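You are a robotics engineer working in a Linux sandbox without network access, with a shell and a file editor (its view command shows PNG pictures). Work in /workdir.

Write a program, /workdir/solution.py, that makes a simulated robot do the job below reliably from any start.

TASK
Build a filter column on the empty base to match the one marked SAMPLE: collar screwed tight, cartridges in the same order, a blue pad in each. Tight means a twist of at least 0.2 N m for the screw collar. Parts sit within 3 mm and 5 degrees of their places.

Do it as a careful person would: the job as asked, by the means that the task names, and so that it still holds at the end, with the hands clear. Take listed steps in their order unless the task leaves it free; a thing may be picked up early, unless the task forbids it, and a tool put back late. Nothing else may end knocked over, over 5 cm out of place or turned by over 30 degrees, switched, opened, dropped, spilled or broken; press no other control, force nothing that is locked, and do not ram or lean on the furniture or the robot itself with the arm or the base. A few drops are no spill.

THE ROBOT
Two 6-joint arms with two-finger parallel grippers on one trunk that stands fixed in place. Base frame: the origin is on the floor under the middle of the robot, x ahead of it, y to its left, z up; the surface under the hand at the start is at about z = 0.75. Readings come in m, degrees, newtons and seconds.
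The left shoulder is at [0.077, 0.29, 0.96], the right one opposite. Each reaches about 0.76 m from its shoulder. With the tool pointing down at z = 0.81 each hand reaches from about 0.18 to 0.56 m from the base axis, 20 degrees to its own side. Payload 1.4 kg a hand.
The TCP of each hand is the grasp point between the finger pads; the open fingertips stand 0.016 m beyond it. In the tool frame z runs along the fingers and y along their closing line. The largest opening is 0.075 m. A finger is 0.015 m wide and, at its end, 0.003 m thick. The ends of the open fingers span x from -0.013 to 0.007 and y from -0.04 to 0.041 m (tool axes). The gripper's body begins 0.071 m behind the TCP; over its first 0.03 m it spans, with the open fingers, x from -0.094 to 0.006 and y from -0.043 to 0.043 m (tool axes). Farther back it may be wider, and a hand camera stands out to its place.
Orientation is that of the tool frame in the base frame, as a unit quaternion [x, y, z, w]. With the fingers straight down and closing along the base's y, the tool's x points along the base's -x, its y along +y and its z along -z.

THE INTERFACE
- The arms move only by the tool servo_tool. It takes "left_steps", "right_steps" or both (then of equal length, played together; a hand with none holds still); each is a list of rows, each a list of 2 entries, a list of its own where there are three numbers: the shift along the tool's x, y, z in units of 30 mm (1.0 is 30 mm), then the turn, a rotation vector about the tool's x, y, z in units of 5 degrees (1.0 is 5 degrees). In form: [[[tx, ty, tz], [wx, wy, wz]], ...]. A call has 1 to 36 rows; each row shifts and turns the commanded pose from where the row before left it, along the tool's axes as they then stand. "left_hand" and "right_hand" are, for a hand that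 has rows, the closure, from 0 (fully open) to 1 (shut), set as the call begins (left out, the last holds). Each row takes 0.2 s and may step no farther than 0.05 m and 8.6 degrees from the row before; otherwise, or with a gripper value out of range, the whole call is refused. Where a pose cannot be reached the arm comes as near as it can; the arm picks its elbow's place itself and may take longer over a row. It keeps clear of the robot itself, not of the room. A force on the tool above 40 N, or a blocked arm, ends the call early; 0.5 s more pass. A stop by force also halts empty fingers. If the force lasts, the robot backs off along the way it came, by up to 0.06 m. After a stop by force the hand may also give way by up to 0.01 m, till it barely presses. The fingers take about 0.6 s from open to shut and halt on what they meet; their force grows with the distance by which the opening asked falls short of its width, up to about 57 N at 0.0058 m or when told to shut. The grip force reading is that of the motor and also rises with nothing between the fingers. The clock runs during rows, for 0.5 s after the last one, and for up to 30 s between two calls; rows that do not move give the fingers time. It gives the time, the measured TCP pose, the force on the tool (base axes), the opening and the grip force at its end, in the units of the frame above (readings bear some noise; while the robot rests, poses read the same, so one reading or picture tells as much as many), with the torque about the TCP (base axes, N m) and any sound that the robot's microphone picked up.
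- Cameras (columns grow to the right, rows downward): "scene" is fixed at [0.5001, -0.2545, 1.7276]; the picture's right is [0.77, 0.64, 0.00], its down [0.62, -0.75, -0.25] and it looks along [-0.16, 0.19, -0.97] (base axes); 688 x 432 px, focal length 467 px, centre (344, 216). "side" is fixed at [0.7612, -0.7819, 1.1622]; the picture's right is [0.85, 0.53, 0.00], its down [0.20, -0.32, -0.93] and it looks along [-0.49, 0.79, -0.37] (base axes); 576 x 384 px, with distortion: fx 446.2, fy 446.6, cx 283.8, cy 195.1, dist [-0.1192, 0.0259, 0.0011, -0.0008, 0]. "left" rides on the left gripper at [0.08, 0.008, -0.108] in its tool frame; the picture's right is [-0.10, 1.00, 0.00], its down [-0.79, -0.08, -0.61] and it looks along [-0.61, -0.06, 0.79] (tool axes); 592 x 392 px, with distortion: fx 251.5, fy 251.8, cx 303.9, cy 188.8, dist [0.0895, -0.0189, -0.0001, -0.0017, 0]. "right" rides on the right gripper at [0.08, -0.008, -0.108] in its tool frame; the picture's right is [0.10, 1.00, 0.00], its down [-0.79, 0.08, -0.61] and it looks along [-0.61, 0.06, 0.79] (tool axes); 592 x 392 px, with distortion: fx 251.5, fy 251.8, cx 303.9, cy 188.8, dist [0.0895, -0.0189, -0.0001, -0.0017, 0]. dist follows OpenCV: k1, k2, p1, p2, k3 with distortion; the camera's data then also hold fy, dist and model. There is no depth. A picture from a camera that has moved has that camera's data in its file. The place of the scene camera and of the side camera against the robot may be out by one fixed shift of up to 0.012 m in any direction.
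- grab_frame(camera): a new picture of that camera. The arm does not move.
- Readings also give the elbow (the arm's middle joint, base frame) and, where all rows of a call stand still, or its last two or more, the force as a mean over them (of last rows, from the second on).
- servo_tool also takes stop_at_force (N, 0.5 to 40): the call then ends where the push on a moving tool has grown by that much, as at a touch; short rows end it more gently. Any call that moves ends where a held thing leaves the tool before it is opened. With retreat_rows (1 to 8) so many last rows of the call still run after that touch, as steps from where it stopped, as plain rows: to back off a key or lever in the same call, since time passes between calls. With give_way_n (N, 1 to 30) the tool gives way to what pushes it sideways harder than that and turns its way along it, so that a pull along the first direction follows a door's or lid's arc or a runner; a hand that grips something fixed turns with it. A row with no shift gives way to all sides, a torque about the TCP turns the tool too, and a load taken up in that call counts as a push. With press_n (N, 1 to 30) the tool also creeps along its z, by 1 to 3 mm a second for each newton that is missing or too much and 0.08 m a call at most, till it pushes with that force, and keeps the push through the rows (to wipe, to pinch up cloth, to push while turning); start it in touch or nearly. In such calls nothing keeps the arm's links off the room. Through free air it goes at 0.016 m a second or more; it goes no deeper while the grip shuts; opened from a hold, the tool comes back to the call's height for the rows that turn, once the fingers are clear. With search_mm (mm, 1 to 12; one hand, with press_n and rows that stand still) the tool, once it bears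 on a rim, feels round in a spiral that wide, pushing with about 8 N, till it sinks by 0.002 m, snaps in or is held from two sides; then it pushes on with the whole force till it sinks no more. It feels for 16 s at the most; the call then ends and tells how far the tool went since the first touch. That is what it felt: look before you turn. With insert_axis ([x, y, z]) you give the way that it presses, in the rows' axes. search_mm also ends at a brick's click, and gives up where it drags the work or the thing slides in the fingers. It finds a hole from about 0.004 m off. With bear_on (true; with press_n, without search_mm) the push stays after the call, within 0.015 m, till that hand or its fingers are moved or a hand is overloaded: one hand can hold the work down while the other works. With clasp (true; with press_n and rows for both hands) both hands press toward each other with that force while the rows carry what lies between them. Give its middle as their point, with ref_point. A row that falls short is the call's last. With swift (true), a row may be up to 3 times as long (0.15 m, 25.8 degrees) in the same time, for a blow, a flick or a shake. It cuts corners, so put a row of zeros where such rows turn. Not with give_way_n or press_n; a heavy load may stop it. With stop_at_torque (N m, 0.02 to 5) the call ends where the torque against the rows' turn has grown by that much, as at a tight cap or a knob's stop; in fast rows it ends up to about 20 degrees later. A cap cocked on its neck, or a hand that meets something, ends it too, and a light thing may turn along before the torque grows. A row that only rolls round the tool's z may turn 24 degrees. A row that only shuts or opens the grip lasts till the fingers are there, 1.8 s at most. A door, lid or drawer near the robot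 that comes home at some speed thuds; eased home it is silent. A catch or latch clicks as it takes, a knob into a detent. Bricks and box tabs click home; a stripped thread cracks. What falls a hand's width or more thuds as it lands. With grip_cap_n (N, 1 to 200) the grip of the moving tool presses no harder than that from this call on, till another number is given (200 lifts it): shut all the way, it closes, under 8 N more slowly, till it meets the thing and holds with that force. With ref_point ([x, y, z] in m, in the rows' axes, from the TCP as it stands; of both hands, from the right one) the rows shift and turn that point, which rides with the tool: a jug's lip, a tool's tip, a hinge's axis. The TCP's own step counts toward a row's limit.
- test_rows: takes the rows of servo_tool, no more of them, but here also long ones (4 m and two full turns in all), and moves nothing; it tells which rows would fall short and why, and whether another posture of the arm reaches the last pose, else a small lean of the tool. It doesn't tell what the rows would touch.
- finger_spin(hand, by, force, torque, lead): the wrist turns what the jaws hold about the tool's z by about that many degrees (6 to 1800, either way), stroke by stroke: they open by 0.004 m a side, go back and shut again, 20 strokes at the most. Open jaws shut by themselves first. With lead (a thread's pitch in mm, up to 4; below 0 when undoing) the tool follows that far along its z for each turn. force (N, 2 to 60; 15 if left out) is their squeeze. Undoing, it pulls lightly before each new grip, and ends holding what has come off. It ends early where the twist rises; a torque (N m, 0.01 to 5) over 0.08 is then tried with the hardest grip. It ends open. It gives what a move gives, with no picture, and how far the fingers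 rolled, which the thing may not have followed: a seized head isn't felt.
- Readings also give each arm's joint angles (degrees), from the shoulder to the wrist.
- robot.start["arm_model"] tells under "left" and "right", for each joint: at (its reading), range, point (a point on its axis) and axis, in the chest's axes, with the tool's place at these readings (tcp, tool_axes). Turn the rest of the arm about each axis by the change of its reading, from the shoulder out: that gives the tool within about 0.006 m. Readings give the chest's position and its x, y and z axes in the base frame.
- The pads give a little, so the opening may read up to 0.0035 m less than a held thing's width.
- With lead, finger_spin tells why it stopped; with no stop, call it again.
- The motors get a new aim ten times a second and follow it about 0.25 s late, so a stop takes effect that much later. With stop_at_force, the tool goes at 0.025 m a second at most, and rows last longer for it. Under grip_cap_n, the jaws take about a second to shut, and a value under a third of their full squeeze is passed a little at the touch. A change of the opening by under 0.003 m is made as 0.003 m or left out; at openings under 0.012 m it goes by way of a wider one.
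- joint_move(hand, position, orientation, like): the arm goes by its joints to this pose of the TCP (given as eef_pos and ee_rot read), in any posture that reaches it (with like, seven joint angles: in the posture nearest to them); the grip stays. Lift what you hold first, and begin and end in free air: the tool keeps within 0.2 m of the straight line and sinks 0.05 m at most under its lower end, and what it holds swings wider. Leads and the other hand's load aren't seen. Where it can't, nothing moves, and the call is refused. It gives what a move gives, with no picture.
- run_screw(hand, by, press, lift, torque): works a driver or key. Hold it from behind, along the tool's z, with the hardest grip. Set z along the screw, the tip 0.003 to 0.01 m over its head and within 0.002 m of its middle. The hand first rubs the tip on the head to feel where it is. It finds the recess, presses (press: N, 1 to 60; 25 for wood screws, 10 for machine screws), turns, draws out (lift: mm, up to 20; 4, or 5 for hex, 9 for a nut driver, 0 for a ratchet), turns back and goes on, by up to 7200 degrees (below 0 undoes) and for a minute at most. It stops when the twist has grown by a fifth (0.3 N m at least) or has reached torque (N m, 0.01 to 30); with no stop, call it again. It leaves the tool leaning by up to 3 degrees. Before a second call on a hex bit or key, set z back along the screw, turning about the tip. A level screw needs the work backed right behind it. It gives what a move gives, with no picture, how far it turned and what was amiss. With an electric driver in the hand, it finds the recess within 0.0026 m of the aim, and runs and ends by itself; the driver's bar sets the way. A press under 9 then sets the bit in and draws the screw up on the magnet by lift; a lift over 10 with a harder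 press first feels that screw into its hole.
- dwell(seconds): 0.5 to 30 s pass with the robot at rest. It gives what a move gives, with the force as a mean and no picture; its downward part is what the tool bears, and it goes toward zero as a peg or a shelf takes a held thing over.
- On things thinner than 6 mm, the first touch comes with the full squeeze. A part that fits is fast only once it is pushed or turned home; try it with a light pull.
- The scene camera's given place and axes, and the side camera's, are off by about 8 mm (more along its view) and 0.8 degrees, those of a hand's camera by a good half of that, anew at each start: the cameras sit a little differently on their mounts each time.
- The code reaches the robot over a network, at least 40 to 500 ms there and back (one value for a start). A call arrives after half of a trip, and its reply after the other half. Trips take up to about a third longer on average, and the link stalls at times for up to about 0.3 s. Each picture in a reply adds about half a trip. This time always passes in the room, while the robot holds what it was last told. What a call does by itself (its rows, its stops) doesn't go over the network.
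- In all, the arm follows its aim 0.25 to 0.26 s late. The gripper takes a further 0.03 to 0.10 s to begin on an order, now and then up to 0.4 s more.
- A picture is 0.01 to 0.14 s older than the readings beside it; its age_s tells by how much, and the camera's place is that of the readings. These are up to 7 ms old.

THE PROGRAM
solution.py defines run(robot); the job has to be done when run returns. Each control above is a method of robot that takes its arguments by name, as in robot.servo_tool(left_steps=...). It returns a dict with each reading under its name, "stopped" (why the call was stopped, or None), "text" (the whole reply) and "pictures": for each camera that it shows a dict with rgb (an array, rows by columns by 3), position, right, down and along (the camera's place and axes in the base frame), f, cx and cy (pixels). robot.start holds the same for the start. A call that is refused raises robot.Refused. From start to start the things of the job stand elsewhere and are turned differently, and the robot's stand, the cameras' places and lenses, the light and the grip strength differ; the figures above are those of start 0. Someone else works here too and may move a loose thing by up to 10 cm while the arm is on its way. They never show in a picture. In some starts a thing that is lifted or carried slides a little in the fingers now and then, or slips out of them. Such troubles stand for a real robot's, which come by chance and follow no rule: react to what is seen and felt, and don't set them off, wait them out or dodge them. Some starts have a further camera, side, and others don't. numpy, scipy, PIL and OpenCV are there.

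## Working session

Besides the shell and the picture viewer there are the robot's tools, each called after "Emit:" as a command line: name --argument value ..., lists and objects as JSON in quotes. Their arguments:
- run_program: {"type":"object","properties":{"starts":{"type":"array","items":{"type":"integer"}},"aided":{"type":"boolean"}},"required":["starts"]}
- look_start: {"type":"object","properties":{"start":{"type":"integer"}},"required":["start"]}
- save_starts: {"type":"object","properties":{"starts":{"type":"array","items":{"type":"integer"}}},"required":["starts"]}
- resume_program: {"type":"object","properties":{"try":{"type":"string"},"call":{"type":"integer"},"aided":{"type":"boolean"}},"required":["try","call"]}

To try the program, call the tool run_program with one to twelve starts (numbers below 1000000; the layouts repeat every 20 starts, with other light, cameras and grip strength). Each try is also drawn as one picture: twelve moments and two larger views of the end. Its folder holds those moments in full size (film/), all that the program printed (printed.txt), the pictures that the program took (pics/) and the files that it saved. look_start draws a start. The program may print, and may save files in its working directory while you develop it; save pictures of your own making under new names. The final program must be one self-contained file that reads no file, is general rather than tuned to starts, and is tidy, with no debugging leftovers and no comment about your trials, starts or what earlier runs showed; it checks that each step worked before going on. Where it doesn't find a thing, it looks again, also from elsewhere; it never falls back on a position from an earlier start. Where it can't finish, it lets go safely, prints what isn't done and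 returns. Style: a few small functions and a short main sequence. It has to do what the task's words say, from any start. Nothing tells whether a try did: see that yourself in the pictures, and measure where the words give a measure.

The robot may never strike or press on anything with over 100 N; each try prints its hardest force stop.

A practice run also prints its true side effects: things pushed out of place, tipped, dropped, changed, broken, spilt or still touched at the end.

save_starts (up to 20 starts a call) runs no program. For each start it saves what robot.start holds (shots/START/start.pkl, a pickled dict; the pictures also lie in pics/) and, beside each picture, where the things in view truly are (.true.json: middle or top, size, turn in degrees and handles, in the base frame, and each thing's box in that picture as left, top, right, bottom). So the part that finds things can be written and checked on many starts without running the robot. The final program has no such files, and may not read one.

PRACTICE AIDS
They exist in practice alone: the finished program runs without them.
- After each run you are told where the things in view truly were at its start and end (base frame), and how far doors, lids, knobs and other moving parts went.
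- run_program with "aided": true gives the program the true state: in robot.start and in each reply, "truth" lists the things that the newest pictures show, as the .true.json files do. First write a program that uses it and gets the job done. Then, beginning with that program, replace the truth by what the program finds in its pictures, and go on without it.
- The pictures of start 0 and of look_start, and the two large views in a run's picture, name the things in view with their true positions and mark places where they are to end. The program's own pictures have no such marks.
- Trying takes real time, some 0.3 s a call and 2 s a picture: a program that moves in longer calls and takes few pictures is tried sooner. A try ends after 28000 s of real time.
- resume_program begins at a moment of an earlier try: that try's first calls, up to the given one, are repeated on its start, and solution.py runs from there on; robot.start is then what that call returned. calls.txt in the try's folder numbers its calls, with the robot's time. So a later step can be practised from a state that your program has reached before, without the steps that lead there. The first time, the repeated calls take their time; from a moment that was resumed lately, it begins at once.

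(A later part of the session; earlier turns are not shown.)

```bash
cd /workdir/dev; cat job.py; cat inject3.py; cat final.sh mk.sh; cat harness.py
```

```text
from act import *

# ---------------------------------------------------------------- taking and setting down

SPACE = np.eye(6)[:3]
FINGERTIP = np.array([0.007, 0.0, 0.016])


def mouth(bench):
    return bench.column.position + bench.column.kind.height * UP


def seat(bench, sink):
    return pose(position=mouth(bench) - sink * UP)


def squared(hold):
    """A hold with the part's axis square to the closing line, as the fingers make it."""
    return pose(tool_axes(0, pitch_of(hold)).T, hold[:3, 3])


def in_fingers(arm):
    kind = arm.held.kind
    return -(0.012 if kind is PAD else 0.005) < arm.gap - kind.width < 0.004


def look_at_hold(bench, arm, fresh=False):
    """A view in which the held part has been found anew and is left out. A part that slides mostly sinks."""
    view, thing = bench.look(arm), arm.held
    kind, hold = thing.kind, arm.hold
    if not in_fingers(arm):
        raise Trouble(f"the {kind.name} is not in the fingers")
    T = view.tool @ hold @ np.diag([1, min(1, arm.gap / kind.width) if kind is PAD else 1, 1, 1])
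    across, up, none = view.tool[:3, 1], T[:3, 2], np.zeros(3)
    tilt = np.r_[np.cross(across, T[:3, 3] - view.tool[:3, 3]), across]
    if fresh:
        found = fit_outline([view], kind, T, [np.r_[0.002 * across, none], np.r_[0.0015 * up, none]], 0.01)[0]
        arm.middles.append(apply(np.linalg.inv(view.tool), found[:3, 3])[1])
        T = nudged(T, np.r_[(arm.middle - hold[1, 3]) * across, none])
    T, score = fit_outline([view], kind, T, [np.r_[0.003 * up, none]], 0.02)
    first = score  # dbg
    if fresh or score < 0.7 * thing.score:
        freedom = np.array([np.r_[0.0008 * np.cross(across, up), none], np.r_[0.001 * up, none], 0.025 * tilt])
        T, score = fit_outline([view], kind, T, freedom * (1 if fresh else 2), 0.03)
        thing.score = score
    arm.hold = squared(np.linalg.inv(view.tool) @ T)
    note('  hold', kind.name, '%.1f' % (arm.gap * 1000), hold[:3, 3] * 1000, '%.2f %.2f' % (first, score), hold[:3, :3].T @ (arm.hold - hold)[:3, 3] * 1000, '%.1f' % (pitch_of(arm.hold) - pitch_of(hold)), np.array(arm.middles[-1:]) * 1000 if fresh else '')  # dbg
    view.hide(apply(T, np.vstack([outline(kind, apply(np.linalg.inv(T), view.T[:3, 3]))[0], circle(kind.foot, 0)])))
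    return view


def refind(bench, arm, view, thing, spread):
    """A known thing's pose in a view, and its score. Its height is sure, so the arm's is set right by it."""
    for other in bench.loose:
        ahead = apply(np.linalg.inv(view.T), np.array([other.position, thing.position]))[:, 2]
        if apart(other.position, thing.position) > 0.02 and 0.04 < ahead[0] < ahead[1]:
            view.hide(np.vstack(other.hulls()))
    T, score = fit_outline([view], thing.kind, thing.T, np.diag([spread, spread, 0.001 if view.located else 0.003, 0, 0, 0])[:3], 0.015)
    error = T[2, 3] - thing.position[2]
    note('   refind', view.located, '%.1f' % (error * 1000))  # dbg
    if score > 0.7 * thing.kind.least:
        arm.rest = raised(arm.rest, -error)
    return raised(T, -error), score


def find_askew(bench, view, kind):
    """The pose and the score of a part that has caught on the column's rim, with its foot dipping in on one side."""
    out, place = circle(1, 0, 16), seat(bench, kind.sink / 2)
    leans = np.vstack([np.c_[-shift * out, kind.sink / (2 * kind.foot) * np.cross(UP, out)] for shift in (0.002, 0.004, 0.006)])
    best = leans[outline_scores(view, kind, place, leans, 1.6).argmax()]
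    return fit_outline([view], kind, nudged(place, best), np.diag([0.002, 0.002, 0.0015, 0.04, 0.04, 0])[:5], 0.02)


def confirm(bench, arm, thing, yaw):
    """Has a close look at a loose thing; True if it is what and where it was taken to be."""
    kind, planned = thing.kind, thing.position.copy()
    bench.move(arm, vantage(arm, planned + kind.height * UP, bench.things, yaw + (-30, 30, 0, -60)[thing.doubts % 4], 20), OPEN)
    arm.sync()
    view = bench.look(arm)
    bench.refresh(view)
    fits = [(fit_outline([view], other, thing.T, FLOOR * 0.012), other) for other in ([COLLAR, HOPPER] if kind in (COLLAR, HOPPER) else [kind])]
    (T, score), seen = max(fits, key=lambda fit: fit[0][1])
    note(' confirm', kind.name, thing.colour, thing in bench.loose, [float(round(f[0][1], 2)) for f in fits], (T[:3, 3] - planned) * 1000)  # dbg
    if not view.located or score < (0.7 if thing.doubts else 0.85) * seen.least:
        thing.doubts += 1
        return False
    thing.kind, thing.T = seen, T
    return thing in bench.loose and seen is kind and apart(T[:3, 3], planned) < 0.012


def take(bench, arm, thing, hold, yaw):
    """Grips a standing part and lifts it."""
    kind, hold = thing.kind, nudged(hold, [0, arm.middle, 0, 0, 0, 0])
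    over = tool_at(hold, thing.position + (kind.height - kind.tips + 0.016) * UP, yaw)
    bench.move(arm, over, opening_for(kind))
    view = bench.look(arm)
    T, score = find_askew(bench, view, kind) if thing is bench.placed else refind(bench, arm, view, thing, 0.002)
    note(' over', '%.2f' % score, (T[:3, 3] - thing.position) * 1000, offset(arm.T, over)[:3] * 1000)  # dbg
    if score < 0.7 * kind.least:
        bench.refresh(view)
        raise Trouble(f"the {kind.name} is not where it was")
    thing.T, goal = T, tool_at(hold, T[:3, 3] + (T[:3, 2] - UP) * (kind.tips + kind.overlap), yaw)
    arm.follow(arm.line(raised(goal, 0.012)))
    if arm.descend(goal, hold[:3, 3], slack=0.001) > 0.004:
        raise Trouble(f"the fingers do not get down beside the {kind.name}")
    note(' at', (apply(arm.T, hold[:3, 3]) - thing.position) * 1000, np.degrees(offset(arm.T, goal)[3:]))  # dbg
    arm.grip(0, kind.squeeze)
    arm.held, arm.hold = thing, squared(np.linalg.inv(arm.T) @ thing.T)
    arm.hold[1, 3] = arm.middle
    bench.loose = [other for other in bench.loose if other is not thing]
    arm.follow(arm.line(raised(arm.T, 0.05)))
    look_at_hold(bench, arm, fresh=True)


def let_go(arm):
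    """Opens the fingers, gently at first, and rises from between them."""
    kind = arm.held.kind
    arm.relax()
    arm.grip(max(arm.gap + 0.0035, kind.width - 0.001), 2)
    arm.grip(opening_for(kind), 8)
    arm.held = None
    arm.follow(arm.line(raised(arm.T, 0.045)))


def let_fall(arm):
    """Lets a pad slide into the cartridge, which the fingertips must not drag along: they open little, and shut if they are wedged in it."""
    arm.relax()
    arm.grip(PAD.width + 0.0005, 2)
    note('  eased %.1f' % (arm.gap * 1000))  # dbg
    if arm.gap < PAD.width - 0.001:
        arm.grip(0.015, PAD.squeeze)
    arm.follow(arm.line(raised(arm.T, 0.045)))
    arm.grip(0.015, PAD.squeeze)
    note('  shut %.1f' % (arm.gap * 1000))  # dbg
    if in_fingers(arm):
        raise Trouble("the pad does not leave the fingers")
    arm.held = None


def headings(bench, arm, position):
    """How awkward each yaw is for standing the held part at position."""
    around_it = [thing for thing in bench.things if apart(thing.position, position) > 0.001]
    return stance_costs(arm, [arm.hold], position, opening_for(arm.held.kind), around_it, (0, 0.04))[0]


def free_place(bench, arm, target):
    """A clear place on the table for the held part, from which it is easily taken on to target."""
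    kind, border = arm.held.kind, bench.calibration.border()
    places = [np.array([x, y, TABLE]) for x in border[..., 0].min() + np.arange(0.04, 0.25, 0.03)
              for y in np.arange(-0.4, 0.3, 0.03) if cv2.pointPolygonTest(border, (x, y), True) > 0.03]
    room = [min(apart(place, thing.position) - thing.kind.radius for thing in bench.things) - kind.radius for place in places]
    ranked = sorted(zip(room, places), key=lambda entry: apart(entry[1], [0.42, target[1], 0]) - 4 * min(entry[0], 0.06))
    costs = [(headings(bench, arm, place).min() + min(best_carry(bench.arms, kind, place, target, bench.things)[0], 50), place)
             for _, place in ranked[:16]]
    cost, place = min(costs, key=lambda entry: entry[0])
    if np.isinf(cost):
        raise Trouble(f"there is no place to put the {kind.name} down")
    return place


def set_down(bench, arm):
    """Stands the held part on a free place on the table."""
    bench.placed = None
    thing, place = arm.held, free_place(bench, arm, mouth(bench))
    yaw = YAWS[headings(bench, arm, place).argmin()]
    note(' set down', place, yaw)  # dbg
    bench.move(arm, tool_at(arm.hold, place + 0.04 * UP, yaw))
    look_at_hold(bench, arm)
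    goal = tool_at(arm.hold, place, yaw)
    arm.follow(arm.line(raised(goal, 0.012)))
    arm.descend(goal, arm.hold[:3, 3], 0.001, slack=0.003)
    thing.T = pose(position=np.r_[apply(arm.T, arm.hold[:3, 3])[:2], TABLE])
    bench.loose.append(thing)
    let_go(arm)


def effort(bench, thing, column):
    """How awkward it is to bring a loose part onto a column, if need be by way of another place; 100 if impossible."""
    things, target = bench.things + [column], column.position + column.kind.height * UP
    cost = best_carry(bench.arms, thing.kind, thing.position, target, things)[0]
    return cost if cost < 15 else min(15 + best_carry(bench.arms, thing.kind, thing.position, thing.position, things)[0], 100)


def choose(bench, things):
    """Of like parts, one that is not in doubt and that the grown column would hinder."""
    grown = Thing(column_of(5), bench.column.position)
    return things[0] if len(things) == 1 else min(
        things, key=lambda thing: 40 * thing.doubts + 1.1 * effort(bench, thing, bench.column) - effort(bench, thing, grown))


def clear_behind(bench):
    """Moves the parts that the growing column would soon put out of reach to a free place."""
    grown = Thing(column_of(min(bench.level + 2, len(STACK) - 1)), bench.column.position)
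    for thing in list(bench.loose):
        if thing in bench.loose and thing.doubts < 2 and effort(bench, thing, grown) == 100 > effort(bench, thing, bench.column):
            _, arm, hold, yaw = best_carry(bench.arms, thing.kind, thing.position, thing.position, bench.things)
            note('clear behind', thing.kind.name, thing.position)  # dbg
            if confirm(bench, arm, thing, yaw):
                take(bench, arm, thing, hold, yaw)
                set_down(bench, arm)


def fetch(bench, kind, colour):
    """Brings a part of this kind and colour into a hand that can set it on the column, and returns that arm."""
    def likely(patience=0):
        things = [thing for thing in bench.loose if thing.kind is kind and thing.doubts < 2 + patience]
        return [thing for thing in things if thing.colour == colour] or [thing for thing in things if thing.colour is None]

    relayed, searches = [], 0
    for _ in range(25):
        things = likely(searches)
        if not things:
            searches += 1
            if searches > 3:
                break
            bench.search()
            bench.comb(likely)
            continue
        thing = choose(bench, [thing for thing in things if thing in relayed and not thing.doubts] or things)
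        target = seat(bench, 0 if kind is PAD else kind.sink)[:3, 3]
        cost, arm, hold, yaw = best_carry(bench.arms, kind, thing.position, target, bench.things)
        handy = best_carry(bench.arms, kind, np.array([0.42, target[1], TABLE]), target, [bench.sample])[0]
        relay = cost > handy + (50 if thing in relayed else 5)
        if relay:
            cost, arm, hold, yaw = best_carry(bench.arms, kind, thing.position, thing.position, bench.things)
        note('fetch', kind.name, colour, thing.position, arm.name, 'cost %.1f' % cost, 'yaw', yaw, 'pitch', pitch_of(hold).round(), relay, arm.reply['t'])  # dbg
        if np.isinf(cost):
            thing.doubts += 1
        elif not confirm(bench, arm, thing, yaw) or thing.colour != colour:
            thing.doubts += thing.colour is None and colour is not None
        else:
            take(bench, arm, thing, hold, yaw)
            if not relay:
                return arm
            set_down(bench, arm)
            relayed.append(thing)
    raise Failure(f"no {colour + ' ' if colour else ''}{kind.name} was found within reach")


# ---------------------------------------------------------------- building

# For successive tries: how far ahead of the mouth to aim, and how far from it toward the base's axis at the most.
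AIMS = [(0.0005, 0.0012), (0.0005, 0), (-0.001, 0), (0.002, 0)]


def find_top(bench, arm, view, spread, share=0.6):
    """Finds the top part of the column anew in a view; False if it is not there."""
    top = bench.top()
    T, score = refind(bench, arm, view, top, spread)
    note('  top', top.kind.name, '%.2f' % score, (T[:3, 3] - top.position) * 1000)  # dbg
    if score < share * top.kind.least:
        return False
    bench.column.T[:2, 3] = T[:2, 3]
    return True


def hover(bench, arm):
    """Brings the held part over the column's mouth, following the column if it has been moved. Returns the yaw."""
    tried = np.zeros(len(YAWS))
    for share in (0.8, 0.7, 0.6, 0.6):
        costs = headings(bench, arm, mouth(bench)) + tried
        if np.isinf(costs.min()):
            raise Trouble(f"the {arm.name} arm cannot reach the column")
        yaw = YAWS[costs.argmin()]
        bench.move(arm, tool_at(arm.hold, mouth(bench) + 0.035 * UP, yaw))
        view = look_at_hold(bench, arm)
        if find_top(bench, arm, view, 0.003, share):
            return yaw
        bench.refresh(view)
        if tried.any():
            bench.park(arm)
            bench.refresh(bench.scene())
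        tried += 5 * (np.abs(YAWS - yaw) < 20)
    raise Trouble("the column cannot be made out")


def plumbed(bench, most):
    """A point of the mouth that lies toward the base's axis, so that the play in the column's joints does not add up."""
    if bench.level < 2 or apart(bench.column.position, bench.axis) > 0.005:
        bench.axis = bench.column.position.copy()
    back = bench.axis - bench.column.position
    note('  lean', -back * 1000)  # dbg
    return mouth(bench) + back * most / max(np.linalg.norm(back), most, 1e-9)


def spiral(T, radius):
    """Poses that lead from T round a level spiral out to that radius, and back."""
    angles = np.linspace(0, 5 * np.pi, 26)
    shifts = np.linspace(radius / 4, radius, len(angles))[:, None] * np.c_[np.cos(angles), np.sin(angles)]
    return [T] * 3 + [nudged(T, np.r_[shift, 0, 0, 0, 0]) for shift in shifts] + [T] * 2


def wiggle(arm, goal):
    """Pushes the held part down lightly and strains it round in a widening spiral, so that it slides onto its seat."""
    arm.press(arm.through(spiral(goal, 0.012)), arm.hold[:3, 3], 4)
    arm.press([arm.q] * 3, arm.hold[:3, 3], 0)


def insert(bench, arm):
    """Lowers the held part into the column's mouth. A pad stops where the fingertips are still clear of the rim."""
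    kind, yaw = arm.held.kind, hover(bench, arm)
    for ahead, back in AIMS:
        over = tool_at(arm.hold, mouth(bench) + 0.014 * UP, yaw)
        arm.follow(arm.line(over, 0.005))
< truncated lines 305-319 >
...miss[2] < 0.0025 - depth and np.hypot(*miss[:2]) < (0.0025 if kind is PAD else 0.008):
            return
    raise Trouble(f"the {kind.name} does not go in")


def blueness(view, points):
    return tint_of(sample(view.rgb, view.project(points)) / 200)[:, 1]


def sits(bench, view, kind, sink, share=0.9):
    """Whether the view shows a part of this kind upright and that deep in the column's mouth. High up, views are less exact."""
    place = seat(bench, sink)
    T, score = fit_outline([view], kind, place, np.diag([0.002, 0.002, 0.003, 0.03, 0.03, 0])[:5], 0.02)
    askew = kind is not PAD and find_askew(bench, view, kind)[1] > 1.03 * score
    blue = np.percentile(blueness(view, apply(T, circle(max(kind.face[0], 13) / 1000, (kind.face[1] - 2) / 1000, 24))), 20)
    seen = score > share * kind.least and (blue > 0.07 if kind.blue else blue < 0.15)
    highest = 0.0025 if kind is PAD else 0.002 + 0.01 * bench.column.kind.height
    note(' sits', kind.name, '%.2f %.2f' % (score, blue), view.located, askew, offset(T, place)[:3] * 1000, np.degrees(T[:2, 2]))  # dbg
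    return seen and not askew and -0.004 < T[2, 3] - place[2, 3] < highest and T[2, 2] > np.cos(np.radians(4))


def views_of_mouth(bench):
    return islice(bench.views_of(mouth(bench), (0, -40, 40), 25, (0.15, 0.19)), 3)


def seated(bench, arm, kind, sink):
    """Whether a part that has gone in sits well, as seen from where the arm is or else from other places. Clear ones show faintly."""
    share = 0.75 if kind is CARTRIDGE else 0.9
    return any(sits(bench, view, kind, sink, share) for view in chain([bench.look(arm)], views_of_mouth(bench)))


def caught(bench, views):
    """Whether the views show the part that was last let go in or on the column's mouth, however it lies."""
    thing = bench.placed
    if thing.kind is PAD:
        filling = apply(seat(bench, PAD.sink), np.vstack([circle(radius, 0, 16) for radius in (0.005, 0.01, 0.014)]))
        note('   blue', [(blueness(view, filling) > 0.08).mean() for view in views])  # dbg
        return np.mean([blueness(view, filling) > 0.08 for view in views]) > 0.15
    thing.T, score = max((find_askew(bench, view, thing.kind) for view in views), key=lambda fit: fit[1])
    return score > 0.9 * thing.kind.least


def take_back(bench):
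    """Takes a part that has caught on the column's rim off again and stands it on the table."""
    thing = bench.placed
    _, arm, hold, yaw = best_carry(bench.arms, thing.kind, thing.position, thing.position, [bench.sample] + bench.loose)
    take(bench, arm, thing, hold, yaw)
    set_down(bench, arm)


def flatten(bench):
    """Topples a pad that stands up in the cartridge and pushes it down with the fingertips. Returns that arm."""
    _, arm, hold, yaw = best_carry(bench.arms, PAD, mouth(bench), mouth(bench), [bench.sample] + bench.loose)
    bench.move(arm, tool_at(hold, mouth(bench) + 0.035 * UP, yaw), 0.012)
    if not find_top(bench, arm, bench.look(arm), 0.003):
        raise Trouble("the column is not where it was")
    goal = tool_at(hold, mouth(bench), yaw)
    arm.follow(arm.line(raised(goal, 0.004), 0.003))
    arm.follow(arm.through(spiral(raised(goal, 0.004), 0.016)))
    arm.descend(goal, hold[:3, 3], 0.012, 0.0015, 0.006)
    arm.relax()
    arm.follow(arm.line(raised(arm.T, 0.05)))
    return arm


def add(bench, kind, colour=None):
    """Sets a part on the column, or a pad into it. What an earlier try left there is kept or set right."""
    views = list(views_of_mouth(bench)) if bench.placed else []
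    if not any(sits(bench, view, kind, kind.sink) for view in views):
        stuck = views and caught(bench, views)
        if stuck and kind is PAD:
            arm = flatten(bench)
        else:
            if stuck:
                take_back(bench)
            bench.placed = None
            if kind is not PAD:
                clear_behind(bench)
            arm = fetch(bench, kind, colour)
            insert(bench, arm)
            bench.placed, arm.held.T = arm.held, seat(bench, kind.sink)
            (let_fall if kind is PAD else let_go)(arm)
        if not seated(bench, arm, kind, kind.sink):
            raise Trouble(f"the {kind.name} does not sit in its place")
    bench.placed = None
    if kind is not PAD:
        bench.level += 1
        bench.column.kind = column_of(bench.level)


def turning_range(costs):
    """The yaws, from high to low, through which the hand can turn in one stroke."""
    easy, low = costs < costs.min() + 2, costs.argmin()
    high = low
    for _ in range(10):
        up, down = (costs[i] if 0 <= i < len(YAWS) and easy[i] else np.inf for i in (high + 1, low - 1))
        high, low = high + (up < down), low - (down <= up and np.isfinite(down))
    return YAWS[low:high + 1][::-1]


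def best_turning(bench):
    """The arm, the hold and the yaws for turning the collar in long strokes."""
    others, choices = [thing for thing in bench.things if thing is not bench.column], []
    holds = [hold_of(COLLAR, pitch) for pitch in PITCHES]
    for arm in bench.arms:
        for pitch, hold, costs in zip(PITCHES, holds, stance_costs(arm, holds, bench.top().position, OPEN, others, (0, 0.015))):
            if np.isfinite(costs.min()):
                yaws = turning_range(costs)
                choices.append((costs.min() + (pitch / 30) ** 2 + 20 / len(yaws), arm, nudged(hold, [0, arm.middle, 0, 0, 0, 0]), yaws))
    if not choices:
        raise Trouble("no hand can turn the collar")
    return min(choices, key=lambda choice: choice[0])[1:]


def stroke(arm, hold, position, yaws, force, torques):
    """Turns the gripped collar through the yaws while pressing it down. True as soon as it resists enough.

    The push keeps the base from turning along, so a stiff collar is not turned where the push has weakened.
    """
    point, yaw = hold[:3, 3], yaws[0]
    full = arm.press([arm.q] * 4, point, force)
    while yaw > yaws[-1]:
        start, yaw = yaw, max(yaws[-1], yaw - (10 if torques[-1] - np.median(torques) < 0.1 else 3))
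        position = np.r_[position[:2], min(position[2], apply(arm.T, point)[2])]
        push = arm.press(arm.through([tool_at(hold, position, between) for between in np.linspace(start, yaw, 4)[1:]]), point, force)
        torques.append(arm.reply[arm.name + "_torque"][2])
        twists = np.array(torques[-3:]) - np.median(torques)
        note('   turn', yaw, '%.2f %.2f' % (torques[-1], twists[-1]), (apply(arm.T, point) - np.r_[position[:2], TABLE]) * 1000, arm.reply[arm.name + '_contact_force'])  # dbg
        if twists[-1] > 0.4 or twists.min() > 0.24:
            return True
        if twists.min() > 0.12 and push < 0.85 * full:
            break
    return False


def tighten(bench):
    """Screws the collar down, stroke by stroke, till it is tight on its seat."""
    arm, hold, yaws = best_turning(bench)
    home, torques = bench.top().position[2], [0.12] * 9
    note('tighten', arm.name, yaws, pitch_of(hold).round(), arm.reply['t'])  # dbg
    collar = raised(bench.top().T, 0.003)
    bench.move(arm, tool_at(hold, collar[:3, 3] + 0.04 * UP, yaws[0]), OPEN)
    for count in range(int(1000 / max(np.ptp(yaws), 30)) + 1):
        arm.sync()
        collar, score = fit_outline([bench.look(arm)], COLLAR, collar, SPACE * 0.002)
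        note('  stroke', '%.2f' % score, (collar[:3, 3] - bench.column.position) * 1000)  # dbg
        if score < 0.7 * COLLAR.least:
            raise Trouble("the collar is not where it was")
        bench.column.T[:2, 3], goal = collar[:2, 3], tool_at(hold, collar[:3, 3], yaws[0])
        if not count:
            arm.follow(arm.line(raised(goal, 0.012)))
        arm.descend(goal, hold[:3, 3], slack=0.001)
        arm.grip(0, COLLAR.squeeze)
        tight = stroke(arm, hold, collar[:3, 3], yaws, 4 if collar[2, 3] > home + 0.003 and count < 3 else 16, torques)
        arm.press([arm.q] * 4, hold[:3, 3], 0)
        arm.grip(OPEN)
        if tight:
            arm.follow(arm.line(raised(arm.T, 0.045)))
            if not seated(bench, arm, COLLAR, COLLAR.height):
                raise Trouble("the collar is stiff but not down on its seat")
            return
        end = np.degrees(turn_of((arm.T @ hold)[:3, :3])[2])
        back = end + (yaws[0] - end) * eased(2 * len(yaws))
        lifts = np.minimum(np.arange(1, len(back) + 1), 4) * 0.002
        arm.follow(arm.through([tool_at(hold, collar[:3, 3] + lift * UP, yaw) for yaw, lift in zip(back, lifts)]))
    raise Failure("the collar does not get tight")


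# ---------------------------------------------------------------- the job

def free_hands(bench):
    """Takes both hands out of whatever they are in, and puts down what they hold."""
    for arm in bench.arms:
        arm.relax()
        if not (arm.held and in_fingers(arm)):
            if arm.held and apart(apply(arm.T, arm.hold[:3, 3]), mouth(bench)) < 0.04:
                bench.placed, arm.held.T = arm.held, seat(bench, arm.held.kind.sink)
            arm.held = None
            arm.grip(max(arm.gap + 0.012, 0.04))
        if np.abs(arm.q - PARK).max() > 0.15:
            arm.lift(0.04, FINGERTIP)
        arm.sync()
        if arm.held:
            set_down(bench, arm)


def withdraw(bench):
    free_hands(bench)
    for arm in bench.arms:
        bench.park(arm)


def persist(bench, step, *arguments):
    """Does a step. After a mishap, or a fit that breaks down, it frees the hands, looks anew and starts the step over."""
    for attempt in range(6):
        try:
            if attempt:
                free_hands(bench)
                bench.search()
            return step(bench, *arguments)
        except (Trouble, ValueError) as trouble:
            note('TROUBLE', trouble)  # dbg
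            print(f"Mishap: {trouble}.")
    raise Failure("there were too many mishaps")


def experiment(robot):
    bench, steps = Bench(robot), [("the whole column",)]
    try:
        persist(bench, Bench.survey)
        steps = [("setting the collar", add, COLLAR), ("tightening the collar", tighten)]
        for colour in persist(bench, read_sample):
            steps += [(f"the {colour} cartridge", add, CARTRIDGE, colour), ("its pad", add, PAD)]
        steps += [("the hopper", add, HOPPER), ("the cover", add, COVER)]
        while steps:
            persist(bench, *steps[0][1:])
            steps.pop(0)
        print("The column is built.")
    except Failure as failure:
        note('FAILURE', failure)  # dbg
        print(f"Stopped, because {failure}. Not done: {', '.join(step[0] for step in steps)}.")
    with suppress(Failure):
        persist(bench, withdraw)
    note('done', bench.arms[0].reply['t'])  # dbg

CAP=4000
_add=add
def add(bench,kind,colour=None):
    if kind is not PAD: return _add(bench,kind,colour)
    rnd=np.random.default_rng(SEED); arm=bench.arms[0]
    for trial in range(NT):
        pitch=rnd.choice([15,25,35,45]); hold=nudged(hold_of(PAD,pitch),[0,arm.middle,0,0,0,0]); arm.hold=hold; arm.held=Thing(PAD,mouth(bench))
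        costs=headings(bench,arm,mouth(bench)); arm.held=None
        if np.isinf(costs.min()): continue
        yaw=YAWS[costs.argmin()]
        bench.move(arm,tool_at(hold,mouth(bench)+0.03*UP,yaw),0.029)
        arm.follow(arm.line(tool_at(hold,mouth(bench)+0.014*UP,yaw),0.005))
        find_top(bench,arm,bench.look(arm),0.002)
        tip=rnd.uniform(-0.002,0.0005); side=rnd.uniform(-0.002,0.002); fz=apply(np.linalg.inv(hold),FINGERTIP)[2]
        goal=tool_at(hold,mouth(bench)+turn(np.radians([0,0,yaw]))@[0.0005,side,0],yaw)
        arm.descend(goal,hold[:3,3],fz-tip)
        miss=turn(np.radians([0,0,-yaw]))@(apply(arm.T,hold[:3,3])-mouth(bench)); arm.held=Thing(PAD,mouth(bench))
        old=trial>=NEW
        (let_go if old else let_fall)(arm)
        top=bench.top(); T,s=refind(bench,arm,bench.look(arm),top,0.002)
        print(trial,'old' if old else 'new',pitch,'tip %.1f side %.1f'%((miss[2]+fz)*1000,miss[1]*1000),'score %.2f'%s,((T[:3,3]-top.position)*1000).round(1))
        if s<0.8: break
    raise Failure('test over')
#!/bin/bash
# builds the tidy solution.py
cd /workdir/dev; python3 - <<'P'
import re
s=open('head.txt').read()
for f in 'core fit find plan act job'.split():
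    t=''.join(l for l in open(f+'.py') if not l.rstrip().endswith('# dbg') and not re.match(r'from (core|fit|find|plan|act|job) import',l))
    s+=t.strip('\n')+'\n\n\n'
s=s.replace('def experiment(','def run(').rstrip()+'\n'
open('../solution.py','w').write(s)
P
python3 -m py_compile ../solution.py && python3 names.py ../solution.py; wc -l ../solution.py; grep -n 'note\|dbg\|keep(' ../solution.py
#!/bin/bash
# mk.sh files... : joins dev files into solution.py
cd /workdir/dev; cat "$@" | grep -v -E '^from (core|fit|plan|act|find|job) import' > ../solution.py
[ -n "$RES" ] && echo "RESUME=($RES)" >> ../solution.py
python3 -m py_compile ../solution.py

import pickle, os, time, sys
np.set_printoptions(precision=2, suppress=True, linewidth=200)
RESUME=None; CAP=2100
class Rec:
    def __init__(s, robot):
        s.robot=robot; s.Refused=robot.Refused; s.out=open('notes.txt','w'); s.old=[]
        if RESUME: s.old=pickle.load(open(f'/workdir/runs/{RESUME[0]}/log.pkl','rb'))[:RESUME[1]+1]
        s.start=s.old[0][2] if s.old else robot.start; s.log=[('start',{},s.start)]
    def __getattr__(s,name):
        def call(**kw):
            if len(s.log)<len(s.old):
                n,k,r=s.old[len(s.log)]
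                if name=='joint_move' and n!=name: raise s.Refused('replay')
                assert n==name and all(np.shape(k[x])==np.shape(kw[x]) and np.allclose(k[x],kw[x],atol=2e-3) for x in k if 'steps' in x),('replay differs',len(s.log))
            else: r=getattr(s.robot,name)(**kw)
            s.log.append((name,kw,r))
            if (r.get('t') or 0)>CAP: raise RuntimeError('time cap')
            return r
        return call
    def note(s,*a):
        print(f'[{len(s.log)-1}]',*a,file=s.out,flush=True)
    def save(s): pickle.dump(s.log,open('log.pkl','wb'))
KEEP=[]
def keep(bench,arm,view):
    if arm and (not view.located or bench.calibration.surprise>35): note('  look',view.located,round(bench.calibration.surprise),arm.rest[:3,3]*1000)
    KEEP.append(dict(call=len(bench.robot.log)-1,hand=arm and arm.name,view={**view.__dict__,'edges':{},'shown':view.shown.astype(np.uint8)},level=bench.level,column=bench.column.position.copy(),
        gap=arm and arm.gap,held=arm and arm.held and arm.held.kind.name,hold=arm.hold.copy() if arm and arm.held else None))
def note_things(b):
    note('things','; '.join(f"{t.kind.name[:4]} {t.colour or ''} {t.position[0]:.3f},{t.position[1]:.3f} s{t.score:.1f} d{t.seen_from:.2f}" for t in b.things))
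def run(robot):
    global note
    rec=Rec(robot); note=rec.note
    try: experiment(rec)
    except Exception:
        import traceback; rec.note(traceback.format_exc()[-900:]); print('FAILED',repr(sys.exc_info()[1])[:150])
    finally: rec.save(); pickle.dump(KEEP,open('keep.pkl','wb')); note('cpu',round(time.process_time()))
```

```bash
cd /workdir/dev; sed -n 300,322p job.py; sed -n 236,260p ../runs/050_start307/notes.txt; ls ../runs/050_start307 ../runs/050_start307/pics | tail -40
```

```text
    """Lowers the held part into the column's mouth. A pad stops where the fingertips are still clear of the rim."""
    kind, yaw = arm.held.kind, hover(bench, arm)
    for ahead, back in AIMS:
        over = tool_at(arm.hold, mouth(bench) + 0.014 * UP, yaw)
        arm.follow(arm.line(over, 0.005))
        note('  line', offset(arm.T, over)[:3] * 1000)  # dbg
        if not find_top(bench, arm, look_at_hold(bench, arm), 0.001):
            raise Trouble("the column is not where it was")
        depth = apply(np.linalg.inv(arm.hold), FINGERTIP)[2] - 0.004 if kind is PAD else kind.sink - 0.0005
        goal = tool_at(arm.hold, plumbed(bench, 0 if kind is PAD else back) + turn(np.radians([0, 0, yaw])) @ [ahead, 0, 0], yaw)
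        short = depth + arm.descend(goal, arm.hold[:3, 3], depth)
        if kind is PAD and short < -0.002:
            note('  too low %.1f' % (short * 1000))  # dbg
            arm.lift(-short - 0.0005, arm.hold[:3, 3])
        if kind is COLLAR and short > 0.0025:
            note('  wiggle', (apply(arm.T, arm.hold[:3, 3]) - mouth(bench)) * 1000)  # dbg
            wiggle(arm, goal)
        miss = apply(arm.T, arm.hold[:3, 3]) - mouth(bench)
        note(' insert', (ahead * 1000, back * 1000), miss * 1000, 'depth %.1f' % (depth * 1000), np.degrees((arm.T @ arm.hold)[:2, 2]), arm.reply[arm.name + '_contact_force'])  # dbg
        if miss[2] < 0.0025 - depth and np.hypot(*miss[:2]) < (0.0025 if kind is PAD else 0.008):
            return
    raise Trouble(f"the {kind.name} does not go in")

[353]   shut 16.2
[354]    refind True 0.7
[357]    refind True 0.3
[357]   top cartridge 1.19 [ 0.31 -0.2   0.  ]
[362]    d 13.0 0.3 0.0 1.01 5
[363]    d 9.9 0.4 0.0 1.24 5
[364]    d 4.6 0.3 0.0 1.1 5
[365]    d 1.0 0.3 -0.5 1.07 5
[366]    d 0.1 0.2 -0.2 1.29 5
[367]    d -3.4 0.3 -0.2 1.18 5
[368]    d -3.6 0.1 -0.3 1.34 5
[370]   eased 35.0
[372]   shut 14.2
[373]    refind True 0.2
[373] FAILURE test over
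[381] done 711.4
[381] cpu 49
../runs/050_start307:
calls.txt
film
film.png
keep.pkl
log.pkl
notes.txt
pics
printed.txt
solution.py

../runs/050_start307/pics:
333_right.json
333_right.png
337_right.json
337_right.png
361_right.json
361_right.png
364_right.json
364_right.png
382_right.json
382_right.png
385_right.json
385_right.png
402_right.json
402_right.png
405_right.json
405_right.png
421_right.json
421_right.png
```

```bash
cd /workdir/dev; sed -n 1,330p core.py
```

```text
from contextlib import suppress
from copy import copy
from itertools import chain, islice

import cv2
import numpy as np
from scipy.spatial import cKDTree
from scipy.spatial.transform import Rotation

TABLE = 0.75
HANDS = ("right", "left")
UP = np.array([0.0, 0.0, 1.0])


class Trouble(Exception):
    """A step that went wrong and may be tried again."""


class Failure(Exception):
    """A step that cannot be done."""


# ---------------------------------------------------------------- geometry

def turn(vector):
    return Rotation.from_rotvec(vector).as_matrix()


def turn_of(matrix):
    return Rotation.from_matrix(matrix.reshape(-1, 3, 3)).as_rotvec().reshape(matrix.shape[:-1])


def pose(rotation=np.eye(3), position=(0, 0, 0)):
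    T = np.eye(4)
    T[:3, :3], T[:3, 3] = rotation, position
    return T


def apply(T, points):
    return points @ np.swapaxes(T[..., :3, :3], -1, -2) + (T[:3, 3] if T.ndim == 2 else T[..., None, :3, 3])


def nudged(T, change):
    """T shifted by change[:3] and turned about its own origin by change[3:], in base axes."""
    return pose(turn(change[3:]) @ T[:3, :3], T[:3, 3] + change[:3])


def raised(T, height):
    return pose(T[:3, :3], T[:3, 3] + height * UP)


def offset(T, start):
    """The change that takes start to T."""
    relative = T[..., :3, :3] @ np.swapaxes(start[..., :3, :3], -1, -2)
    return np.concatenate([T[..., :3, 3] - start[..., :3, 3], turn_of(relative)], -1)


def apart(one, other):
    return np.linalg.norm((one - other)[:2])


def cross_matrix(v):
    return np.cross(np.eye(3), v[..., None, :])


def tool_axes(yaw, pitch):
    """Fingers down, leaning by pitch toward the heading yaw (degrees); they close level."""
    return turn(np.radians([0, 0, yaw])) @ turn(np.radians([0, -pitch, 0])) @ np.diag([-1.0, 1.0, -1.0])


def eased(count):
    """Shares of a way, in count steps that begin and end gently."""
    share = np.arange(1, count + 1) / count
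    return share ** 2 * (3 - 2 * share)


def peak_shift(before, at, after):
    return 0.5 * (after - before) / np.maximum(2 * at - after - before, 1e-9)


# ---------------------------------------------------------------- pictures

class View:
    """A picture and the pose of its camera (x right, y down, z along)."""

    def __init__(self, picture):
        self.rgb = np.ascontiguousarray(picture["rgb"])
        axes = np.array([picture["right"], picture["down"], picture["along"]]).T
        self.given = self.T = pose(Rotation.from_matrix(axes).as_matrix(), picture["position"])
        self.f = np.array([picture["f"], picture.get("fy", picture["f"])], float)
        self.centre = np.array([picture["cx"], picture["cy"]], float)
        self.dist = np.array(picture.get("dist", np.zeros(5)), float)
        self.edges, self.shown, self.corners = {}, np.ones(self.rgb.shape[:2], np.float32), None

    def hide(self, points):
        """Leaves out the part of the picture that the hull of these points covers."""
        cv2.fillConvexPoly(self.shown, cv2.convexHull(self.project(points).round().astype(np.int32)), 0)

    def project(self, points):
        """Pixels of points; those behind or far beside the camera land outside the picture."""
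        local = (points - self.T[:3, 3]) @ self.T[:3, :3]
        x, y = (np.clip(local[..., i] / np.maximum(local[..., 2], 1e-4), -1.4, 1.4) for i in (0, 1))
        k1, k2, p1, p2, k3 = self.dist
        r2 = x * x + y * y
        gain = 1 + r2 * (k1 + r2 * (k2 + r2 * k3))
        bent = [x * gain + 2 * p1 * x * y + p2 * (r2 + 2 * x * x), y * gain + p1 * (r2 + 2 * y * y) + 2 * p2 * x * y]
        return np.stack(bent, -1) * self.f + self.centre

    def rays(self, pixels):
        normal = ((pixels - self.centre) / self.f).reshape(-1, 1, 2)
        straight = cv2.undistortPointsIter(normal, np.eye(3), self.dist, None, None, (3, 20, 1e-7))[:, 0]
        return np.c_[straight, np.ones(len(straight))]

    def inside(self, pixels, margin=1):
        return ((pixels > margin) & (pixels < np.array(self.rgb.shape[1::-1]) - 1 - margin)).all(-1)


def sample(image, pixels):
    flat = pixels.reshape(-1, pixels.shape[-2], 2).astype(np.float32)
    parts = [cv2.remap(image, flat[i:i + 30000], None, cv2.INTER_LINEAR) for i in range(0, len(flat), 30000)]
    return np.concatenate(parts).reshape(pixels.shape[:-1] + image.shape[2:])


def on_table(T, rays, height=TABLE):
    way = rays @ T[:3, :3].T
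    return T[:3, 3] + way * ((height - T[2, 3]) / np.minimum(way[:, 2:], -1e-3))


def from_above(view, reach, step):
    """A grid of points on the table around the camera, their colours in the view, and which of them it shows."""
    low = np.maximum(view.T[:2, 3] - reach, [0.2, -0.9])
    high = np.maximum(np.minimum(view.T[:2, 3] + reach, [1.1, 0.6]), low + 0.05)
    x, y = np.meshgrid(np.arange(low[0], high[0], step), np.arange(low[1], high[1], step), indexing="ij")
    points = np.stack([x, y, np.full_like(x, TABLE)], -1)
    pixels = view.project(points)
    return points, sample(view.rgb.astype(np.float32), pixels), view.inside(pixels)


def cloth_corners(view, reach):
    """Rays to the points where the triangles of the table cloth meet."""
    step = 0.0012
    points, colours, seen = from_above(view, reach, step)
    x, y, grey = points[..., 0], points[..., 1], cv2.cvtColor(colours, cv2.COLOR_RGB2GRAY)
    seen = cv2.erode(seen.astype(np.uint8), np.ones((15, 15)), borderValue=0) > 0
    u, v = np.mgrid[-11:12, -11:12]
    ring = (u * u + v * v) * np.exp(-(u * u + v * v) / 28.0)
    ring, angle = ring / ring.sum(), 3 * np.arctan2(u, v)
    mean, square, cos, sin = (cv2.filter2D(image, -1, kernel) for image, kernel in (
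        (grey, ring), (grey * grey, ring), (grey, ring * np.cos(angle)), (grey, ring * np.sin(angle))))
    score = 2 * (cos ** 2 + sin ** 2) / (np.maximum(square - mean ** 2, 0) + 25)
    i, j = np.nonzero(seen & (score > 0.6) & (score == cv2.dilate(score, np.ones((9, 9)))))
    if not len(i):
        return np.zeros((0, 3))
    points = np.c_[x[i, j] + step * peak_shift(score[i - 1, j], score[i, j], score[i + 1, j]),
                   y[i, j] + step * peak_shift(score[i, j - 1], score[i, j], score[i, j + 1]), np.full(len(i), TABLE)]
    local = apply(np.linalg.inv(view.T), points)
    return local / local[:, 2:]


def corner_errors(T, rays, points):
    """Misfit of rays and table points in units of its noise, and its derivatives by the camera's pose."""
    way = points - T[:3, 3]
    local = way @ T[:3, :3]
    normal = local[:, :2] / local[:, 2:]
    slope = np.concatenate([np.tile(np.eye(2), (len(way), 1, 1)), -normal[..., None]], 2) / local[:, 2, None, None]
    slope = slope @ T[:3, :3].T
    noise = 0.0003 ** 2 * slope[..., :2] @ np.swapaxes(slope[..., :2], 1, 2) + 0.0006 ** 2 * np.eye(2)
    whiten = np.linalg.inv(np.linalg.cholesky(noise))
    error = (whiten @ (normal - rays[:, :2])[..., None])[..., 0]
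    return error, whiten @ np.concatenate([-slope, slope @ cross_matrix(way)], 2)


def softened(error, slope):
    """Errors and derivatives as flat least squares terms, with little weight on outliers."""
    weight = 1 / np.sqrt(1 + (error ** 2).sum(1) / 4)
    return (error * weight[:, None]).ravel(), (slope * weight[:, None, None]).reshape(-1, slope.shape[-1])


def match_corners(guess, spread, rays, corners):
    """Pairs rays with the map's corners. The cloth repeats, but its waviness tells the repeats apart."""
    tree, prior, hits = cKDTree(corners), np.linalg.inv(spread), on_table(guess, rays)
    company = (np.minimum(cKDTree(hits).query_ball_point(hits, 0.045, return_length=True), 7)
               + 0.6 * np.minimum(tree.query_ball_point(hits, 0.06, return_length=True), 14))
    seed = np.argmin(np.linalg.norm(hits - guess[:3, 3], axis=1) - 0.03 * company)
    order = np.argsort(np.linalg.norm(hits - hits[seed], axis=1))
    vague = np.sqrt(np.diag(spread)[:3].max()) > 0.004 or np.sqrt(np.diag(spread)[3:].max()) > 0.015

    def improved(T, i, j, soft=True):
        for _ in range(2):
            error, slope = corner_errors(T, rays[i], corners[j])
            error, slope = softened(error, slope) if soft else (error.ravel(), slope.reshape(-1, 6))
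            T = nudged(T, -np.linalg.solve(slope.T @ slope + prior, slope.T @ error + prior @ offset(T, guess)))
        return T

    found = []
    for start in tree.query_ball_point(hits[seed], 0.07) if vague else [None]:
        T = guess if start is None else improved(guess, [seed], [start], soft=False)
        for count in (5, 9, 16, 30, 60, 120, 999, 999):
            distance, j = tree.query(on_table(T, rays[order[:count]]))
            i, j = order[:count][distance < 0.008], j[distance < 0.008]
            T = improved(T, i, j) if len(i) > 1 else T
        if len(i) >= 10:
            found.append((np.exp(-(corner_errors(T, rays[i], corners[j])[0] ** 2).sum(1) / 4).sum(), T, i, j))
    if not found:
        return None
    score, T, i, j = max(found, key=lambda entry: entry[0])
    rivals = [other[0] for other in found if np.linalg.norm(other[1][:3, 3] - T[:3, 3]) > 0.01]
    rival = max(rivals, default=np.inf if not vague else 0)
    sure = score > 0.55 * len(i) and (not rivals or score > 1.35 * rival) or score > max(0.3 * len(i), 1.6 * rival, 20)
    return (T, i, j) if sure else None


class Calibration:
    """A Kalman filter over the errors of the scene camera and of both arms, fed by sights of the cloth."""

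    SLACK = np.array([0.0005] * 3 + [0.0015] * 3)
    DOUBT = np.diag([0.01] * 3 + [0.04] * 3) ** 2

    def __init__(self):
        arm = np.r_[np.radians([0.6, 0.8, 0.8, 2.5, 2.5, 2.5]),            # joint zeros
                    [0.002] * 3, np.radians([1.0, 1.0, 0.3]),               # the arm's foot
                    np.radians([0.0, 0.1, 0.1, 0.5, 0.5, 0.5]) + 1e-6,      # sag for each N m
                    np.radians([0.15] * 6),                                 # play
                    [0.004] * 3, np.radians([0.5] * 3)]                     # camera mount
        self.x = np.zeros(66)
        self.spread = np.diag(np.r_[[0.012] * 3, np.radians([1.0] * 3), arm, arm] ** 2)
        self.slot = {"right": slice(6, 36), "left": slice(36, 66)}
        self.scene = self.rays = None
        self.surprise = 0  # dbg

    def map_from(self, scene):
        self.scene, self.rays = scene, scene.corners

    def scene_pose(self, change=0):
        return nudged(self.scene.given, self.x[:6] + change)

    def border(self):
        """The outline of the cloth, and so of the table."""
        corners = on_table(self.scene_pose(), self.rays)[:, :2]
        return cv2.convexHull(corners[cKDTree(corners).query_ball_point(corners, 0.045, return_length=True) > 3].astype(np.float32))

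    def absorb(self, design, error, gate=np.inf):
        """The update for whitened errors that change with x by design, unless they are beyond belief."""
        weight = np.linalg.inv(design @ self.spread @ design.T + np.eye(len(error)))
        self.surprise = error @ weight @ error  # dbg
        if error @ weight @ error > gate:
            return False
        gain = self.spread @ design.T @ weight
        self.x -= gain @ error
        self.spread = self.spread - gain @ design @ self.spread
        self.spread = (self.spread + self.spread.T) / 2
        return True

    def fix_map(self):
        self.absorb(np.eye(6, 66) * 1e5, np.zeros(6))

    def refit(self, view):
        """Sets an earlier view right on the map as it is now."""
        match = match_corners(view.T, self.DOUBT, view.corners, on_table(self.scene_pose(), self.rays))
        view.T = match[0] if match else view.T

    def locate(self, arm, view):
        """Sets the true pose of a hand camera's view and learns from it. False if the cloth did not tell.

        A pose that the arm's readings contradict is believed only on the word of many corners.
        """
        view.T, by_arm = arm.camera_pose(view)
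        design = np.zeros((12, 66))
        design[:6, self.slot[arm.name]], design[6:, :6] = by_arm, np.eye(6)
        slack = np.diag(self.SLACK ** 2)
        rays = view.corners = cloth_corners(view, min(0.7, 4 * (view.T[2, 3] - TABLE)))
        corners = on_table(self.scene_pose(), self.rays)
        spread = design[:6] @ self.spread @ design[:6].T + 4 * slack + self.spread[:6, :6]
        if len(rays) < 10:
            return False
        match = match_corners(view.T, spread, rays, corners) or match_corners(view.T, spread + self.DOUBT, rays, corners)
        if match is None:
            return False
        T, i, j = match
        error, slope = corner_errors(T, rays[i], corners[j])
        moves = np.stack([on_table(self.scene_pose(1e-4 * e), self.rays[j]) - corners[j] for e in np.eye(6)], -1) / 1e-4
        error, slope = softened(error, np.concatenate([slope, -slope[..., :3] @ moves], 2))
        basis, slope = np.linalg.qr(slope)
        error = basis.T @ error - slope[:, :6] @ offset(T, view.T)
        whiten = np.linalg.inv(np.linalg.cholesky(np.eye(12) + slope[:, :6] @ slack @ slope[:, :6].T))
        before = self.x.copy()
        if not self.absorb(whiten @ slope @ design, whiten @ error, gate=60):
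            view.T = T if len(i) >= 60 else view.T
            return len(i) >= 60
        change = design @ (self.x - before)
        rest = -slack @ slope[:, :6].T @ whiten.T @ whiten @ (error + slope @ change)
        view.T = nudged(view.T, change[:6] + rest)
        return True


# ---------------------------------------------------------------- arms

class Arm:
    """One arm. Joint vectors q are true angles; `aim` and `reading` are angles as the motors count them."""

    JOINTS = [0, 1, 3, 4, 5, 6]
    STIFFNESS = np.array([80, 80, 80, 10, 10, 10])
    DEAD = np.radians([1.1, 0.8, 0.75])

    def __init__(self, robot, name, calibration):
        self.robot, self.name, self.calibration = robot, name, calibration
        start, model = robot.start, robot.start["arm_model"][name]
        chest = pose(Rotation.from_matrix(np.array(start["chest axes"]).T).as_matrix(), start["chest position"])
        self.axes = np.array(model["axis"])[self.JOINTS] @ chest[:3, :3].T
        self.axes /= np.linalg.norm(self.axes, axis=1, keepdims=True)
        self.points = apply(chest, np.array(model["point"])[self.JOINTS])
        self.home = np.radians(model["at"])[self.JOINTS]
        self.limits = np.radians(model["range"])[self.JOINTS].T
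        self.tool = chest @ pose(Rotation.from_matrix(np.array(model["tool_axes"]).T).as_matrix(), model["tcp"])
        self.reading = self.aim = self.home
        self.strain, self.rest = np.zeros(6), np.eye(4)
        self.held = self.hold = None
        self.middles = []
        self.take(start)
        self.mount = np.linalg.inv(self.tool) @ View(start["pictures"][name]).given
        self.mounts = [self.mount]

    # kinematics

    def forward(self, q):
        """The tool's pose, its Jacobian and a point on each joint's axis."""
        T, axes, points = np.broadcast_to(np.eye(4), q.shape[:-1] + (4, 4)), [], []
        for i, (axis, point) in enumerate(zip(self.axes, self.points)):
            axes.append(T[..., :3, :3] @ axis)
            points.append(T[..., :3, :3] @ point + T[..., :3, 3])
```

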